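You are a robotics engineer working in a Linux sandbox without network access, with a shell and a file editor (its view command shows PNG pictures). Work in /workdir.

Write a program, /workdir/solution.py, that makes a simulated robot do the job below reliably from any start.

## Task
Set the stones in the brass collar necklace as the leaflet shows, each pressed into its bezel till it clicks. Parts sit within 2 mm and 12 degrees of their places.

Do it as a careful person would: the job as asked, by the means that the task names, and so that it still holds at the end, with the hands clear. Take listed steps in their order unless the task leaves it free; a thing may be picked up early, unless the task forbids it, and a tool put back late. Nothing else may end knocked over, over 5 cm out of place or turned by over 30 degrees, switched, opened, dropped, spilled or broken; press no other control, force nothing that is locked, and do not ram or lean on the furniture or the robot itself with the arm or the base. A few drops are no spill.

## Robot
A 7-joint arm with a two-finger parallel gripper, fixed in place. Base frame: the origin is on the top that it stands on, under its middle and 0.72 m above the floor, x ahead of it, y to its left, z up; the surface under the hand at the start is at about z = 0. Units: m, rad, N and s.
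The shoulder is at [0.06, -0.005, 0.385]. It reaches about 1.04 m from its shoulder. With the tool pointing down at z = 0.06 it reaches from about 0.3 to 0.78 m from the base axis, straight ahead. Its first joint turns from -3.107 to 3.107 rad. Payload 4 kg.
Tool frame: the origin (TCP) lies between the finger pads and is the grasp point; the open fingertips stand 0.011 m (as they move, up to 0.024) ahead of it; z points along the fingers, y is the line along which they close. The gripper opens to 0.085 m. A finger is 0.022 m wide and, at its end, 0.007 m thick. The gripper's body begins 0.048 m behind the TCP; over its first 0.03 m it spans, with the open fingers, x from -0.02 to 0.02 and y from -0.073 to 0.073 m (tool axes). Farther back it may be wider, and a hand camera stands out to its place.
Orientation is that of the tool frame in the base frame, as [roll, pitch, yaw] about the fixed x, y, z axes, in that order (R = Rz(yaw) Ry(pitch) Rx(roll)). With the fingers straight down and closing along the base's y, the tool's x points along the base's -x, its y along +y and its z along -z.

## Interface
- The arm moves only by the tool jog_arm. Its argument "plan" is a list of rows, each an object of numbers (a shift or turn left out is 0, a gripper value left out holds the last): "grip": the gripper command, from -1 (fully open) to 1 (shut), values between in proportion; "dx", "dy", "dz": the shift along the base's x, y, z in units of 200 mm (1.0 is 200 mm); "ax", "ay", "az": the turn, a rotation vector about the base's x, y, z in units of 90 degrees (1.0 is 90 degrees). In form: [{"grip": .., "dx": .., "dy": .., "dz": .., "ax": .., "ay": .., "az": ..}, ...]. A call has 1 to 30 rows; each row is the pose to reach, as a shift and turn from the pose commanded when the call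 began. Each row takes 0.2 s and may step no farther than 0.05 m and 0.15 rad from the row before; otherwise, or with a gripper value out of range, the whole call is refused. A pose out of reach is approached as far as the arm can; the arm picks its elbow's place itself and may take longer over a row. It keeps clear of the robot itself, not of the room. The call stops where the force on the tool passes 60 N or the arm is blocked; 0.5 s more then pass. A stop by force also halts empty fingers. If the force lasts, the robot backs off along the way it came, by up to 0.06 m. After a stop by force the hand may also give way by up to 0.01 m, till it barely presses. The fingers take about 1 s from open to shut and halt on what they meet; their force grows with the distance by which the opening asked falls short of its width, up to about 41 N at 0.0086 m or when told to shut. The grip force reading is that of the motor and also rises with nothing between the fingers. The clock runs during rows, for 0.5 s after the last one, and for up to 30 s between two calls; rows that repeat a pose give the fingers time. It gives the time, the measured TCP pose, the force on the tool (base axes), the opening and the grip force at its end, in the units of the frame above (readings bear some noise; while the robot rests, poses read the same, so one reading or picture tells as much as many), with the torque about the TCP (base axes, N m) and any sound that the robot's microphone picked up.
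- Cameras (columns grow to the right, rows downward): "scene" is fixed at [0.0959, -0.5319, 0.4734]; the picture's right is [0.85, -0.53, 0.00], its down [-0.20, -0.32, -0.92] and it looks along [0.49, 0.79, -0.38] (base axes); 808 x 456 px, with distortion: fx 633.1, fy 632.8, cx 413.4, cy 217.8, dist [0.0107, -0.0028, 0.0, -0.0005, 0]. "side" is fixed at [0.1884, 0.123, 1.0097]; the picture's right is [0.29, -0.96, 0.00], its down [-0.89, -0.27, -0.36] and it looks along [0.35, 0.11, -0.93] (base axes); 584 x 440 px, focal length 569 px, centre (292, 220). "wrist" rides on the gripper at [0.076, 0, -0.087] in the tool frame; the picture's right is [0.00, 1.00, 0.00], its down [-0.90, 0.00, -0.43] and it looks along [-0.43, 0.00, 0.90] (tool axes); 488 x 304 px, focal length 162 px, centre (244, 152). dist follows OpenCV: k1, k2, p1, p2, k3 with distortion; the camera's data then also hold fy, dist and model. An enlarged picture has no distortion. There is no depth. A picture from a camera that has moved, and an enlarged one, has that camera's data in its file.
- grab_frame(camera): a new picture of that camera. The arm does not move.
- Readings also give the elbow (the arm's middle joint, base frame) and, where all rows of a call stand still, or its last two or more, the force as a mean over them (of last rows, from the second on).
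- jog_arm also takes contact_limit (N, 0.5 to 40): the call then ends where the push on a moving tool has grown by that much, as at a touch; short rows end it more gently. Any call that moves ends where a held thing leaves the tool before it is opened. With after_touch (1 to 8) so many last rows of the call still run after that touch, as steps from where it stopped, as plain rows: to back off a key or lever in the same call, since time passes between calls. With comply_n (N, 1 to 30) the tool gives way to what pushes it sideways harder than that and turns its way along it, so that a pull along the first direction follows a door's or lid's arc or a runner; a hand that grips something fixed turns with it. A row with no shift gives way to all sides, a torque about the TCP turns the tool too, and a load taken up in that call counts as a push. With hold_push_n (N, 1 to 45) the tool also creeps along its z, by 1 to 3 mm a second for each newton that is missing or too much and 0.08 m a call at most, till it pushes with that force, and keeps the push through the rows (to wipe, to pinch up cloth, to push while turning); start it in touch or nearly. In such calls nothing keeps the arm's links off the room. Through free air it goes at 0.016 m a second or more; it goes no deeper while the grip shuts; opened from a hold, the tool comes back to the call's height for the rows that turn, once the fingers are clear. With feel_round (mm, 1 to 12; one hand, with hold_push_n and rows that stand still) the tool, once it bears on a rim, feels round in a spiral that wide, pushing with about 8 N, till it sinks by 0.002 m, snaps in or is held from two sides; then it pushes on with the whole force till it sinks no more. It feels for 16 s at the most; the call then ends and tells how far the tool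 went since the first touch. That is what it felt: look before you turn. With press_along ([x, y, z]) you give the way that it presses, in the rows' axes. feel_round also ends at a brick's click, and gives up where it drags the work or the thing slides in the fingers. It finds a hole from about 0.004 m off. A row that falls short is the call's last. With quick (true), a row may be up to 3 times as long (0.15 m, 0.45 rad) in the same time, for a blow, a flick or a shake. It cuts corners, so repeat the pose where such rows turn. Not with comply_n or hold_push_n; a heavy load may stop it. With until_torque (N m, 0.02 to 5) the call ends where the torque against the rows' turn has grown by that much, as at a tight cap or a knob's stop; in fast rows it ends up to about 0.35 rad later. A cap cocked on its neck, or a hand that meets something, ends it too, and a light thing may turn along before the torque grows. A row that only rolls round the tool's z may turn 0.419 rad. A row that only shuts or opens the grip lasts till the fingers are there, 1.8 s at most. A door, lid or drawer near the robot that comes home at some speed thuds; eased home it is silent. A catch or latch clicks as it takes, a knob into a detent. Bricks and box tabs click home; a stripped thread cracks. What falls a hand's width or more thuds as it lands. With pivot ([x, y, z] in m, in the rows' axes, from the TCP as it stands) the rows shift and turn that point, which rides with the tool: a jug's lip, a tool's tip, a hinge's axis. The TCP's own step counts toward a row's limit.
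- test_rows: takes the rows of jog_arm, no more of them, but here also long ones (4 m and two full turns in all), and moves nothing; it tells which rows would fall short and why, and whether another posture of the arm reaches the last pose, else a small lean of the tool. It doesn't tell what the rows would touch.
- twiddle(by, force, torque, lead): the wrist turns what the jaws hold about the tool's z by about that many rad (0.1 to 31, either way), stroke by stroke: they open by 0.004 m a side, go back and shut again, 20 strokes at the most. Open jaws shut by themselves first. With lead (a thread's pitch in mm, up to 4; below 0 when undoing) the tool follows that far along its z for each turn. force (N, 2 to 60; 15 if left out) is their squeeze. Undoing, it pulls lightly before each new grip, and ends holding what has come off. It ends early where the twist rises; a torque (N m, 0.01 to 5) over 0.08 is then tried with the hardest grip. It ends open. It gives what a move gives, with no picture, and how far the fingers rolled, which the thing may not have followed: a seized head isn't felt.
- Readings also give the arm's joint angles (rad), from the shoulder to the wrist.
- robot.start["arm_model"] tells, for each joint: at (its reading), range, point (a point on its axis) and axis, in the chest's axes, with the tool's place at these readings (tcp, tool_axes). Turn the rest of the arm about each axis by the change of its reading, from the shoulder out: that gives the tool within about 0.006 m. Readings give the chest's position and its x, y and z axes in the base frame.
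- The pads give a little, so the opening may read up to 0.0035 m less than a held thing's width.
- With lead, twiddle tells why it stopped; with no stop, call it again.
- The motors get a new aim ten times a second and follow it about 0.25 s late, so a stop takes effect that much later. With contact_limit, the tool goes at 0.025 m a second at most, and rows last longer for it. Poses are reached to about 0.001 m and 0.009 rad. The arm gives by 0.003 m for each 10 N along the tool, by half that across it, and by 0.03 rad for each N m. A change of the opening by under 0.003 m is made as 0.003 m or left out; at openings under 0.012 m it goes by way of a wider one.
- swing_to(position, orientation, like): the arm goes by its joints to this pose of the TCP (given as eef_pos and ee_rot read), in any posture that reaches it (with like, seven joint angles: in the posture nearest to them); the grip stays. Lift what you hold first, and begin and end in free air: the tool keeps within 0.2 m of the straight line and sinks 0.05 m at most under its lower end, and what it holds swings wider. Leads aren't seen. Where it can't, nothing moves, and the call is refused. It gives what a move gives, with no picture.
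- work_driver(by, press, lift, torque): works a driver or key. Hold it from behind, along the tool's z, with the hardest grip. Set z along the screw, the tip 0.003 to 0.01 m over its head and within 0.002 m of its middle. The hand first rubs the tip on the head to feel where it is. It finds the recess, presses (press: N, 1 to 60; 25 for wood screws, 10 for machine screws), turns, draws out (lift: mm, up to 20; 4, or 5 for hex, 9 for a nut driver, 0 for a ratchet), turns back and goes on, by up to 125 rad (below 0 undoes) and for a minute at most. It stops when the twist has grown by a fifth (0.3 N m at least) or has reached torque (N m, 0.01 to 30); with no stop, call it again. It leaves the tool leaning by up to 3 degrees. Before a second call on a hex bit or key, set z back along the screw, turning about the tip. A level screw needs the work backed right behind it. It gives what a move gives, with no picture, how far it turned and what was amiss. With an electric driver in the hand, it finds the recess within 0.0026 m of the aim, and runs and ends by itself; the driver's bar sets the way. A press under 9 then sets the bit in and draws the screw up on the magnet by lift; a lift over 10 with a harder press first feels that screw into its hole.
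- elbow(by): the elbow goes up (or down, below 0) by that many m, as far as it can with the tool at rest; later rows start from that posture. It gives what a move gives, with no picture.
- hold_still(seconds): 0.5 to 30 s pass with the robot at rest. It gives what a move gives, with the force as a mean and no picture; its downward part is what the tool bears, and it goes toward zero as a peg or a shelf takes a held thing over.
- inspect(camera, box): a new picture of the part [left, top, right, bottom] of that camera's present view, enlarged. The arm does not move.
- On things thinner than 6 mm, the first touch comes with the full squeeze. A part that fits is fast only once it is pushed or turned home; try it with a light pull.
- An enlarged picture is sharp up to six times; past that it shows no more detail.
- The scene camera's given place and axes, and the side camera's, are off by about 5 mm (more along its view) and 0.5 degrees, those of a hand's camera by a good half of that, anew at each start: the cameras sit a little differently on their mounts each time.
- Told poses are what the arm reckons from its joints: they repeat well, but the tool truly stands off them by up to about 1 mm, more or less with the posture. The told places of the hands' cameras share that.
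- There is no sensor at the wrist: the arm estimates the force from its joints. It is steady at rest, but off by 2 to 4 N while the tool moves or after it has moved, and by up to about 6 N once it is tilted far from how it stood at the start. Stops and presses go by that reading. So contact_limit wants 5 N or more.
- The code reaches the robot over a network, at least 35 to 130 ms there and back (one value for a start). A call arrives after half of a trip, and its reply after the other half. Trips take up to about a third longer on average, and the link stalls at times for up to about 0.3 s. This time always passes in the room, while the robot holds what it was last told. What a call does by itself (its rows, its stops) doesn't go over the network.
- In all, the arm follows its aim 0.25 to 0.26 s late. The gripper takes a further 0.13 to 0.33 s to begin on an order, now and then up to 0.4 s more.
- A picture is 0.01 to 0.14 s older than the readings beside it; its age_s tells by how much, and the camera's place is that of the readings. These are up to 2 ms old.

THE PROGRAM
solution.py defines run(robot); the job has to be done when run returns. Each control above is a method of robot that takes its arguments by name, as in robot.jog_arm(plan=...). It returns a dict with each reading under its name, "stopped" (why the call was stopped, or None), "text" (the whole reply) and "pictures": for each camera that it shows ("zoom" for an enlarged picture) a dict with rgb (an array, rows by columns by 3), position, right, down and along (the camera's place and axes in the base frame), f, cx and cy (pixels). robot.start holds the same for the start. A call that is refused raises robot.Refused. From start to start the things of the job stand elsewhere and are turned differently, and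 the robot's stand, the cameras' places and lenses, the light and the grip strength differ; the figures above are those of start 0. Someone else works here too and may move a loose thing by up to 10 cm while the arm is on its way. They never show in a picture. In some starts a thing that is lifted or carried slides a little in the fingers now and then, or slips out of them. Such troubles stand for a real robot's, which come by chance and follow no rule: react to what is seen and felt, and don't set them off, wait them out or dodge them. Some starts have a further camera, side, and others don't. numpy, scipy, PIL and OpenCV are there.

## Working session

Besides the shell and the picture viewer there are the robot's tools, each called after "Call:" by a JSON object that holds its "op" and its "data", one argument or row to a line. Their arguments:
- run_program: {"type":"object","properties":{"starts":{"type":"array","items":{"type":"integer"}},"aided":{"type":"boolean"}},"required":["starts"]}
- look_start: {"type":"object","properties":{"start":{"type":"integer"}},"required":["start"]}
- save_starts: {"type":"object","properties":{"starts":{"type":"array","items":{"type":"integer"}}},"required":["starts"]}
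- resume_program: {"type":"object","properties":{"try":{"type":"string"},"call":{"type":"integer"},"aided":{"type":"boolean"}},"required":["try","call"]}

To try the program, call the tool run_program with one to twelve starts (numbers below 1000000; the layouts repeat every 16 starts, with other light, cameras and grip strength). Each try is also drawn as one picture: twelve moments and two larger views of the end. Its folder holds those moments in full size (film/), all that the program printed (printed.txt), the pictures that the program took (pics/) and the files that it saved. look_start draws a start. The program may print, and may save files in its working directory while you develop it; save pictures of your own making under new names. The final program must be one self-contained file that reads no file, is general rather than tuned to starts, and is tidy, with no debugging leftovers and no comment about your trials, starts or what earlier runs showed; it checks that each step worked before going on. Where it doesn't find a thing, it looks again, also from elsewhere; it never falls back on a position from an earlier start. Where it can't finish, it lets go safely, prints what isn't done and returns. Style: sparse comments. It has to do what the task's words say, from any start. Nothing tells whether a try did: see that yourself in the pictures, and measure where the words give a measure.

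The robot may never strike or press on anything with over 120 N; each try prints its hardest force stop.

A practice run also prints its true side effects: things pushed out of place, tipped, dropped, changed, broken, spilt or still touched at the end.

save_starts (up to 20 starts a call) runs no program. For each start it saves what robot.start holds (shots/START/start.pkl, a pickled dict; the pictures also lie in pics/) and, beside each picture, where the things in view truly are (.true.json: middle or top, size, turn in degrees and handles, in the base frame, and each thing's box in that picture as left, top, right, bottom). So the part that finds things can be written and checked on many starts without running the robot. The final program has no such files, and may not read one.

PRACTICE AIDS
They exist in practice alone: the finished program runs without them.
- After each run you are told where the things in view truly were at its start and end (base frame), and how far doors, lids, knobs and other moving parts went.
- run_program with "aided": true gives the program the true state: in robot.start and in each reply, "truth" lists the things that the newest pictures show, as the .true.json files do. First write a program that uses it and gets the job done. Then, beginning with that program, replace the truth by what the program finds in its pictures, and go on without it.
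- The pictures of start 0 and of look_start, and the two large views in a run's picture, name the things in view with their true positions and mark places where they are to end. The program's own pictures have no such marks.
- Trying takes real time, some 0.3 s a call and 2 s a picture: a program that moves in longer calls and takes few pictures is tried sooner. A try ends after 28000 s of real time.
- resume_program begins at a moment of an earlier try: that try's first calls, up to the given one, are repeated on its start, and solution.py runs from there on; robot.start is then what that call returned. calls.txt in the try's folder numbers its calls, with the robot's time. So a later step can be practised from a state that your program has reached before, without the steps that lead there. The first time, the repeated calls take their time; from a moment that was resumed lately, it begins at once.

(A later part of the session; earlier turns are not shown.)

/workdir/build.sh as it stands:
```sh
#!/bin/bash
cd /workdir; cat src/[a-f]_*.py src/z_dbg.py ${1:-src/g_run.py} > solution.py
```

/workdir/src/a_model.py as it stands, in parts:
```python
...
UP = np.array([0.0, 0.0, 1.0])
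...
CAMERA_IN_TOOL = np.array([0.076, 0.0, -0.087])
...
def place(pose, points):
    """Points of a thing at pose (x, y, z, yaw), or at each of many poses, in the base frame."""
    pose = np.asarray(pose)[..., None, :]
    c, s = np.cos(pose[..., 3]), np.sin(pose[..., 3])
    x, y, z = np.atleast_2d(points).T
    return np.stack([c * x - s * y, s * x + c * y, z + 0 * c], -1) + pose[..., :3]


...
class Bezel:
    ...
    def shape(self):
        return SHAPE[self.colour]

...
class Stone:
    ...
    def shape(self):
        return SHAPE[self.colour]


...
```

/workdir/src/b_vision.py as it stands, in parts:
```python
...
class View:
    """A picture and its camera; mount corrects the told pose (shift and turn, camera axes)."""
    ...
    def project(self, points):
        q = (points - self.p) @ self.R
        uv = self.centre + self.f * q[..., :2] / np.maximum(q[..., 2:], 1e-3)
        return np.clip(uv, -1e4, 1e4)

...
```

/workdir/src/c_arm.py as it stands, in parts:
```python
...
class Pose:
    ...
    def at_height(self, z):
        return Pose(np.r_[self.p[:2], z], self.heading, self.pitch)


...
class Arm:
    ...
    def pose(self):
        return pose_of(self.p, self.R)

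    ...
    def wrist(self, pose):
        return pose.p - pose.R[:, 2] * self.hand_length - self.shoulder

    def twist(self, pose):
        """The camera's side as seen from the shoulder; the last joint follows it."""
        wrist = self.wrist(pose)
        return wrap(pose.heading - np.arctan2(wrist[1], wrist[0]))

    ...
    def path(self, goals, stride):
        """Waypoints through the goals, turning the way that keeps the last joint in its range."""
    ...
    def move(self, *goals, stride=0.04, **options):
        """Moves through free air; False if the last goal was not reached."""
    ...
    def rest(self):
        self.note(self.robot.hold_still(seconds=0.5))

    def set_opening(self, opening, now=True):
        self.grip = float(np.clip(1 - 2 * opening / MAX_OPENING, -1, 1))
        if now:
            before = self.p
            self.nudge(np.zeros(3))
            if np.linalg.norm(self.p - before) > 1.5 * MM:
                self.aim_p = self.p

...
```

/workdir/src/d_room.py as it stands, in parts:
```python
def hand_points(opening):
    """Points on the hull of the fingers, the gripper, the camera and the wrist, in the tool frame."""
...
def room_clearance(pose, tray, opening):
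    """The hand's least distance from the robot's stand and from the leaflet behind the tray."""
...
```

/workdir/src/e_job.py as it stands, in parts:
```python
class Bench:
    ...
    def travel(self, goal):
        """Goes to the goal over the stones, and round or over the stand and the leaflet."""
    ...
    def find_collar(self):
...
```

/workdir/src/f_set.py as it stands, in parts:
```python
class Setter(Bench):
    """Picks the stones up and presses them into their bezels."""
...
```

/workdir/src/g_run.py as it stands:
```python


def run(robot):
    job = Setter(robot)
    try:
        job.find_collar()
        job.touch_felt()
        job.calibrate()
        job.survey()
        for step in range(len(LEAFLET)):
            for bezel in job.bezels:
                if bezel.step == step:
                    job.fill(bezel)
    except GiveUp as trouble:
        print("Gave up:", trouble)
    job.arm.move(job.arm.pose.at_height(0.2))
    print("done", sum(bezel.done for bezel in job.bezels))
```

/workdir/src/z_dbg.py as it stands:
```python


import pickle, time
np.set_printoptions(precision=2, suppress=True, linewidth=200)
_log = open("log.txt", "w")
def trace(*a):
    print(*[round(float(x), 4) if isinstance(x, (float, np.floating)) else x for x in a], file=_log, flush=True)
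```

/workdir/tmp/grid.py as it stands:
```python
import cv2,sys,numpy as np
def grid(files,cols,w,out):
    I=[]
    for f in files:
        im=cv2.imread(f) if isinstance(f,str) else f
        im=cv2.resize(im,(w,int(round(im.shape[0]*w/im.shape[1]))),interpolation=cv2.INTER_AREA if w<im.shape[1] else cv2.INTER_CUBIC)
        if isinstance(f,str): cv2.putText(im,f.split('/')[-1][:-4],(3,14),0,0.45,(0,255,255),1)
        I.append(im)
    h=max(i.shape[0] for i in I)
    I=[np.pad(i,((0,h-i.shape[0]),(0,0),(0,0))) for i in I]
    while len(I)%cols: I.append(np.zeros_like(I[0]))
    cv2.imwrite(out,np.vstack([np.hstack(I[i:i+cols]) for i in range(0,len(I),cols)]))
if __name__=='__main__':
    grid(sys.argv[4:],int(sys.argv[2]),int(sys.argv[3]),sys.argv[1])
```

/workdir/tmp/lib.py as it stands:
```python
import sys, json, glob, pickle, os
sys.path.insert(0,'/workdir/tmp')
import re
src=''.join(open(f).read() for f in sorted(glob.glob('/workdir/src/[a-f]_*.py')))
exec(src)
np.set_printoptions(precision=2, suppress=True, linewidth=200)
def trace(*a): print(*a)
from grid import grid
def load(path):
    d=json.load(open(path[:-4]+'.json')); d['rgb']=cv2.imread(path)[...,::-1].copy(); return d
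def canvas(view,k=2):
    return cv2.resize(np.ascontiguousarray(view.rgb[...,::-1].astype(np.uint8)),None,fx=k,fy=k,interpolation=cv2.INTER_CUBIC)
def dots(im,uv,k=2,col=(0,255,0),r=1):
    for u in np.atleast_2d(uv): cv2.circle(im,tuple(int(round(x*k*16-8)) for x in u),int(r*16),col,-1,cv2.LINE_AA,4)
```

Call:
{"op": "look_start", "data": {
  "start": 3
}}

```text
clock: 0.0
eef_pos: [0.4071, 0.3605, 0.3271]
ee_rot: [-3.14, 0.003, -3.139]
force: [0.0, 0.0, 0.0]
wrist_torque: [0.0, 0.0, 0.0]
gripper_width: 0.0851
grasp_force: 0.0
joint angles: [0.688, 0.527, -0.187, 1.422, 0.103, 1.203, 2.255]
elbow: [0.2261, 0.129, 0.749]
chest position: [0.0001, -0.0002, 0.3848]
chest axes: [[1.0, 0.0004, 0.0], [-0.0004, 1.0, 0.0], [0.0, 0.0, 1.0]]
pictures: runs/017_start3/pics/000_scene.png, runs/017_start3/pics/000_wrist.png, runs/017_start3/pics/000_side.png
```

```bash
cd /workdir; python3 tmp/grid.py tmp/g.png 2 900 runs/017_start3/pics/000_scene.png shots/3/pics/000_side.png runs/016_start3/film/08*.png runs/016_start3/film/09*.png; ls runs/016_start3/film;  grep -v "mean force" runs/016_start3/log.txt | grep -A6 "636 PICK"
```

```text
00_0s.png
01_40s.png
02_78s.png
03_126s.png
04_199s.png
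05_309s.png
06_429s.png
07_588s.png
08_723s.png
09_890s.png
10_1042s.png
11_1250s.png
636 PICK teal [ 65.7 -38.1] attempt 0
  top [ 253.66 -101.43    3.8 ] -179.3 edges 1.0
  top [ 255.21 -101.22    3.8 ] 178.8 edges 1.0
  route 4 0.1586
  slant [0.07 0.05 0.12] z 3.9228 miss 0.0517 yaw -0.1528 edges 0.9821 con 0.7272
  grasp twist -24 pitch -0.7 opening 0.028 direct False
  closed 17.1 of 17.9657 foot [ 8.66 -0.   28.32] F 32.9 moved [ 0.   0.  -0.1]
```

View /workdir/tmp/g.png

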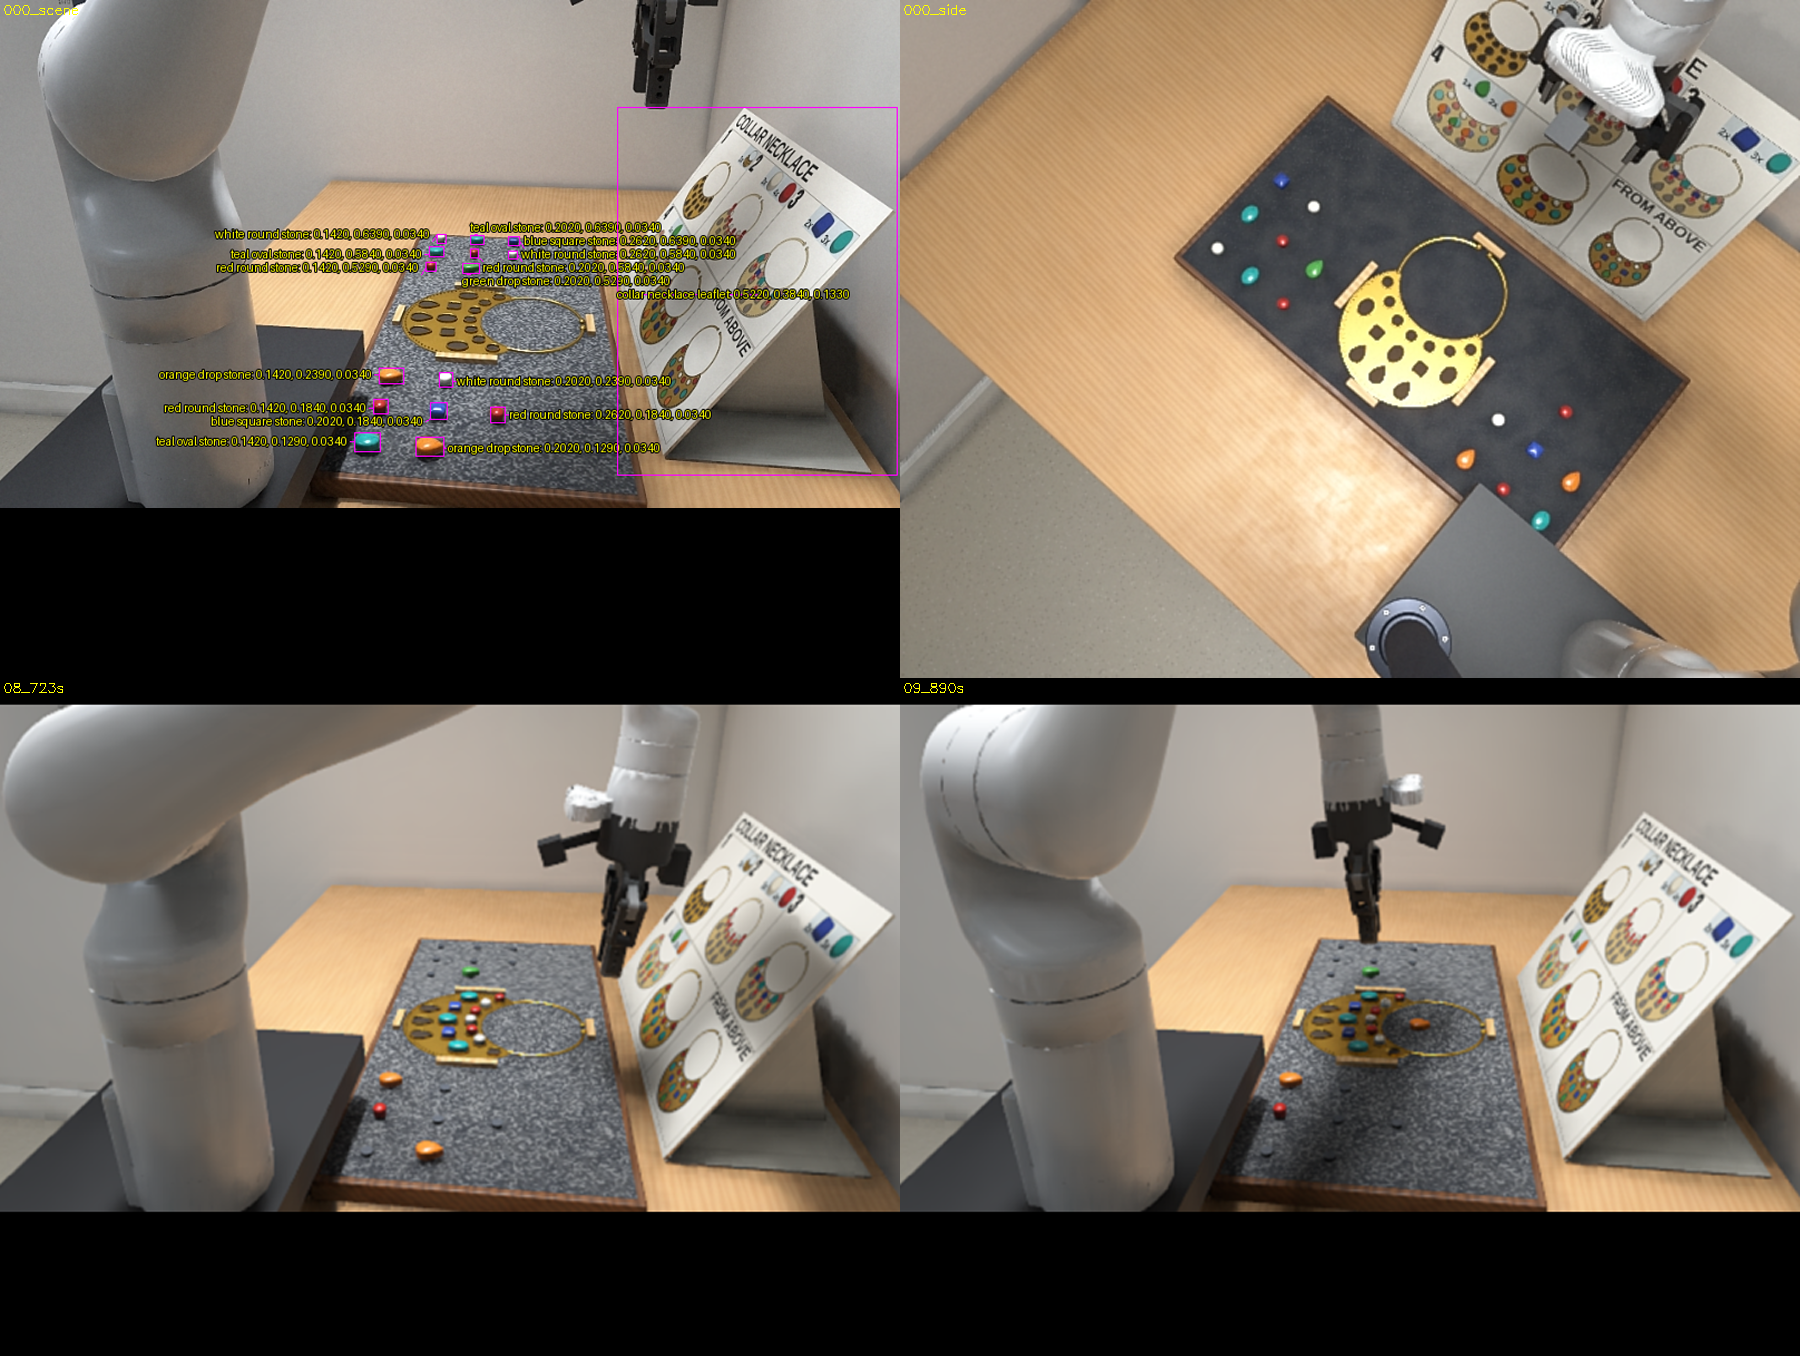

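```bash
cd /workdir; python3 - <<'E'
import cv2,glob,numpy as np
ims=[]
for f in sorted(glob.glob('runs/016_start3/film/*.png'))+sorted(glob.glob('runs/016_start8/film/*.png')):
    im=cv2.imread(f); ims.append(im[0:330,380:680] if im.shape[1]==808 else cv2.resize(im,(808,456))[0:330,380:680])
print(im.shape)
rows=[np.hstack(ims[i:i+6]) for i in range(0,24,6)]
cv2.imwrite('tmp/g.png',np.vstack(rows))
E
```

```text
(400, 640, 3)
```

View /workdir/tmp/g.png

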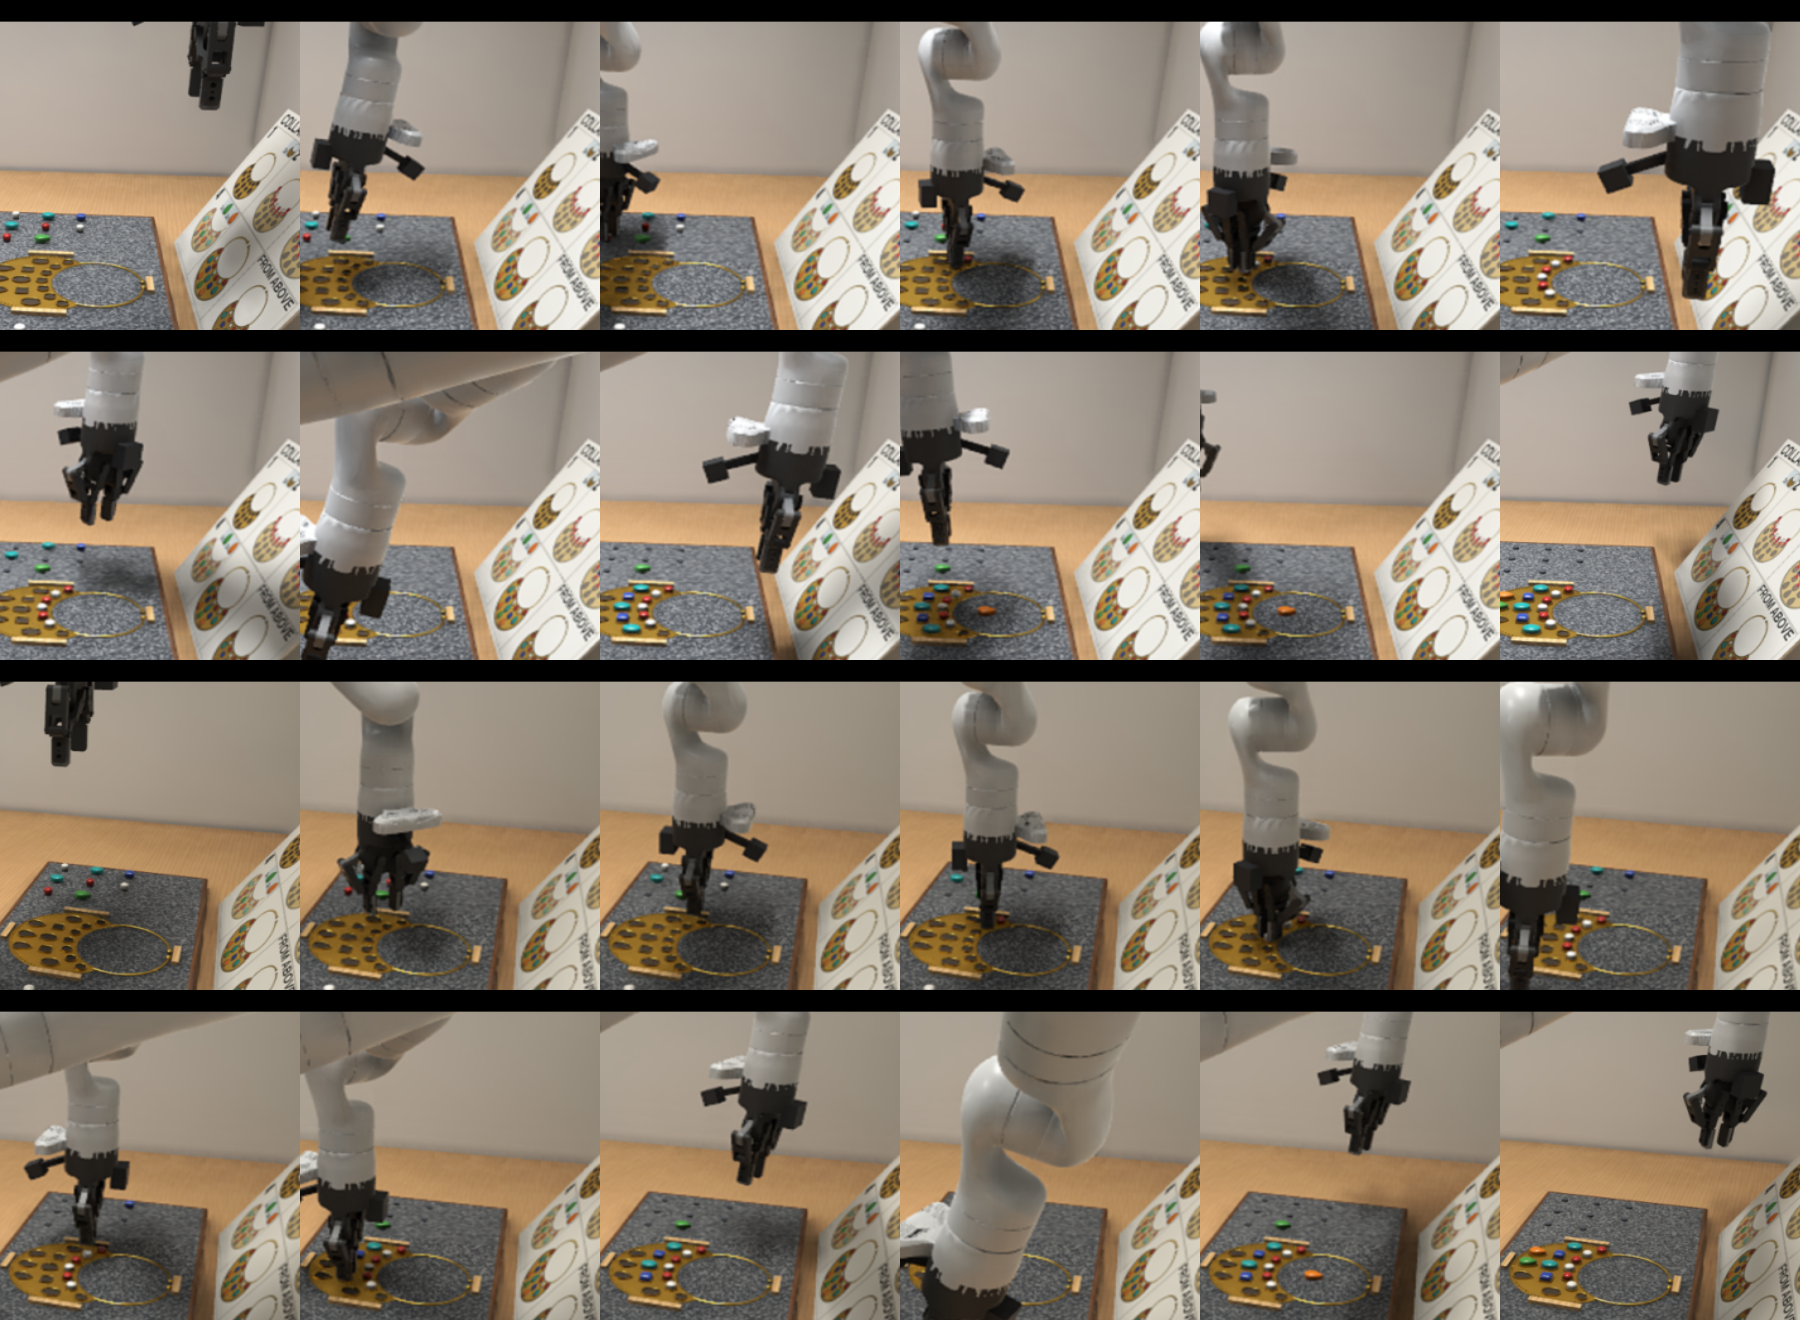

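```bash
cd /workdir; cat > src/x4.py <<'E'


def run(robot):
    job = Setter(robot); arm = job.arm
    job.find_collar()
    spot = place(job.tray, [0, 0.035, 0.03])[0]
    cam = View(robot.start["pictures"]["scene"])
    bearing = np.arctan2(*(spot - arm.shoulder)[1::-1])
    out = []
    here = np.array([0.42, -0.1, 0.14])
    look = np.arctan2(*(here - cam.p)[1::-1])
    arm.set_opening(0.02, now=False)
    for h in (look - np.pi / 2, look):
        arm.move(arm.pose.at_height(0.25), Pose(np.r_[here[:2], 0.25], h), Pose(here, h))
        arm.rest()
        uv = cam.project(here + np.array([[0, 0, -0.04], [0, 0, 0.22]]))
        m = uv.mean(0); hh = abs(uv[0, 1] - uv[1, 1]) / 2
        box = [int(max(0, m[0] - hh * 1.2)), int(max(0, m[1] - hh)), int(m[0] + hh * 1.2), int(m[1] + hh)]
        out.append((robot.inspect(camera="scene", box=box)["pictures"]["zoom"], arm.p, arm.R, arm.width))
    pickle.dump(out, open("hand.pkl", "wb"))
    job.travel(Pose(spot + UP * 0.03, bearing))
    shown = 0
    for pitch in (0.95, 0.75, -0.75):
        for tw in range(-150, 151, 30):
            goal = Pose(spot, bearing + np.radians(tw), pitch)
            wp = arm.path([Pose(spot + UP * 0.03, goal.heading), goal], 0.1)
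            wp = wp[::-2][::-1]
            rows = []
            for p, R in wp:
                turn = Rotation.from_matrix(R @ arm.aim_R.T).as_rotvec()
                rows.append(dict(zip(("dx", "dy", "dz", "ax", "ay", "az"), map(float, np.r_[(p - arm.aim_p) / 0.2, turn / (np.pi / 2)]))))
            r = robot.test_rows(plan=rows)
            if not shown: trace(r); shown = 1
            trace(pitch, tw, round(np.degrees(arm.twist(goal))), np.linalg.norm(arm.wrist(goal)), room_clearance(goal, job.tray, 0.03), len(rows), r["text"][:250].replace("\n", " | "))
E
./build.sh src/x4.py
```

```text
(no output)
```

Call:
{"op": "run_program", "data": {
  "starts": [5]
}}

```text
start 5: the program ran to its end; ended at 29 s after 50 calls; force stops 0; side effects: none; picture: runs/018_start5/film.png
truly, at the start (base frame, m): red round stone middle [0.475, 0.344, 0.034], turned -135.0 degrees; white round stone middle [0.312, 0.097, 0.034], turned -135.0 degrees; red round stone middle [0.231, 0.1, 0.034], turned -135.0 degrees; white round stone middle [0.598, 0.298, 0.034], turned -135.0 degrees; red round stone middle [0.556, 0.341, 0.034], turned -135.0 degrees; white round stone middle [0.552, 0.422, 0.034], turned -135.0 degrees; red round stone middle [0.315, 0.015, 0.034], turned -135.0 degrees; teal oval stone middle [0.192, 0.061, 0.034], turned -135.0 degrees; blue square stone middle [0.273, 0.058, 0.034], turned -135.0 degrees; teal oval stone middle [0.513, 0.383, 0.034], turned -135.0 degrees; blue square stone middle [0.637, 0.337, 0.034], turned -135.0 degrees; teal oval stone middle [0.595, 0.38, 0.034], turned -135.0 degrees; orange drop stone middle [0.269, 0.139, 0.034], turned -135.0 degrees; green drop stone middle [0.517, 0.302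, 0.034], turned -135.0 degrees; orange drop stone middle [0.234, 0.019, 0.034], turned -135.0 degrees; brass collar middle [0.445, 0.169, 0.027], turned -135.0 degrees
truly, at the end (base frame, m): red round stone middle [0.475, 0.344, 0.034], turned -135.0 degrees; white round stone middle [0.312, 0.097, 0.034], turned -135.0 degrees; red round stone middle [0.231, 0.1, 0.034], turned -135.0 degrees; white round stone middle [0.598, 0.298, 0.034], turned -135.0 degrees; red round stone middle [0.556, 0.341, 0.034], turned -135.0 degrees; white round stone middle [0.552, 0.422, 0.034], turned -135.0 degrees; red round stone middle [0.315, 0.015, 0.034], turned -135.0 degrees; teal oval stone middle [0.192, 0.061, 0.034], turned -135.0 degrees; blue square stone middle [0.273, 0.058, 0.034], turned -135.0 degrees; teal oval stone middle [0.513, 0.383, 0.034], turned -135.0 degrees; blue square stone middle [0.637, 0.337, 0.034], turned -135.0 degrees; teal oval stone middle [0.595, 0.38, 0.034], turned -135.0 degrees; orange drop stone middle [0.269, 0.139, 0.034], turned -135.0 degrees; green drop stone middle [0.517, 0.302, 0.034], turned -135.0 degrees; orange drop stone middle [0.234, 0.019, 0.034], turned -135.0 degrees; collar necklace project board middle [0.446, 0.167, 0.016], turned -135.0 degrees
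```

```bash
cd /workdir; cut -c1-330 runs/018_start5/log.txt | sed 's/row \([0-9]*\)/r\1/g' | head -40; cat > tmp/hand.py <<'E'
exec(open('/workdir/tmp/lib.py').read())
out=pickle.load(open('/workdir/runs/018_start5/hand.pkl','rb'))
ims=[]
for i,(pic,p,R,w) in enumerate(out):
    v=View(pic); k=900/v.size[1]; im=canvas(v,k)
    ax=0 if i==0 else 1
    for a in np.arange(-0.1,0.101,0.02):
        for z in np.arange(-0.2,0.03,0.02):
            q=np.zeros(3); q[ax]=a; q[2]=z
            dots(im,v.project(p+R@q),k,(0,255,255) if abs(a)<1e-6 or abs(z)<1e-6 else (0,160,0),2)
    hp=hand_points(w); dots(im,v.project(p+hp@R.T),k,(0,0,255),2)
    dots(im,v.project(p+R@CAMERA_IN_TOOL),k,(255,0,255),4)
    ims.append(im)
cv2.imwrite('/workdir/tmp/g.png',np.hstack([cv2.resize(i,(int(i.shape[1]*900/i.shape[0]),900)) for i in ims]))
E
python3 tmp/hand.py
```

```text
refine 0.8718 14 [0.44 0.17 0.02 3.93]
  route 4 0.1405
{'stopped': None, 'text': 'every ris in reach', 'every ris in reach': '', 'pictures': {}}
0.95 -150 -161 0.6808 0.072 15 every ris in reach
0.95 -120 -141 0.6193 0.0964 13 every ris in reach
0.95 -90 -120 0.5237 0.0969 11 every ris in reach
0.95 -60 -95 0.4063 0.1016 9 every ris in reach
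0.95 -30 -60 0.2917 0.0961 7 every ris in reach
0.95 0 0 0.2363 0.0861 5 every ris in reach
0.95 30 60 0.2917 0.0647 7 every ris in reach
0.95 60 95 0.4063 0.0267 9 every ris in reach
0.95 90 120 0.5237 -0.0488 11 every ris in reach
0.95 120 141 0.6193 -0.069 13 every ris in reach
0.95 150 161 0.6808 -0.0313 15 every ris in reach
0.75 -150 -160 0.6341 0.0758 14 every ris in reach
0.75 -120 -139 0.5789 0.0959 12 every ris in reach
0.75 -90 -116 0.4935 0.0961 10 every ris in reach
0.75 -60 -89 0.3899 0.101 8 every ris in reach
0.75 -30 -53 0.2916 0.0952 6 every ris in reach
0.75 0 0 0.246 0.0954 4 every ris in reach
0.75 30 53 0.2916 0.069 6 every ris in reach
0.75 60 89 0.3899 0.058 8 every ris in reach
0.75 90 116 0.4935 0.0021 10 every ris in reach
0.75 120 139 0.5789 -0.0155 12 every ris in reach
0.75 150 160 0.6341 0.017 14 every ris in reach
-0.75 -150 -127 0.2916 0.069 14 every ris in reach
-0.75 -120 -91 0.3899 0.026 12 every ris in reach
-0.75 -90 -64 0.4935 -0.0183 10 every ris in reach
-0.75 -60 -41 0.5789 -0.0199 8 every ris in reach
-0.75 -30 -20 0.6341 -0.0098 6 every ris in reach
-0.75 0 0 0.6532 0.046 4 every ris in reach
-0.75 30 20 0.6341 0.0758 6 every ris in reach
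-0.75 60 41 0.5789 0.0959 8 every ris in reach
-0.75 90 64 0.4935 0.0961 10 every ris in reach
-0.75 120 91 0.3899 0.101 12 every ris in reach
-0.75 150 127 0.2916 0.0952 14 every ris in reach
```

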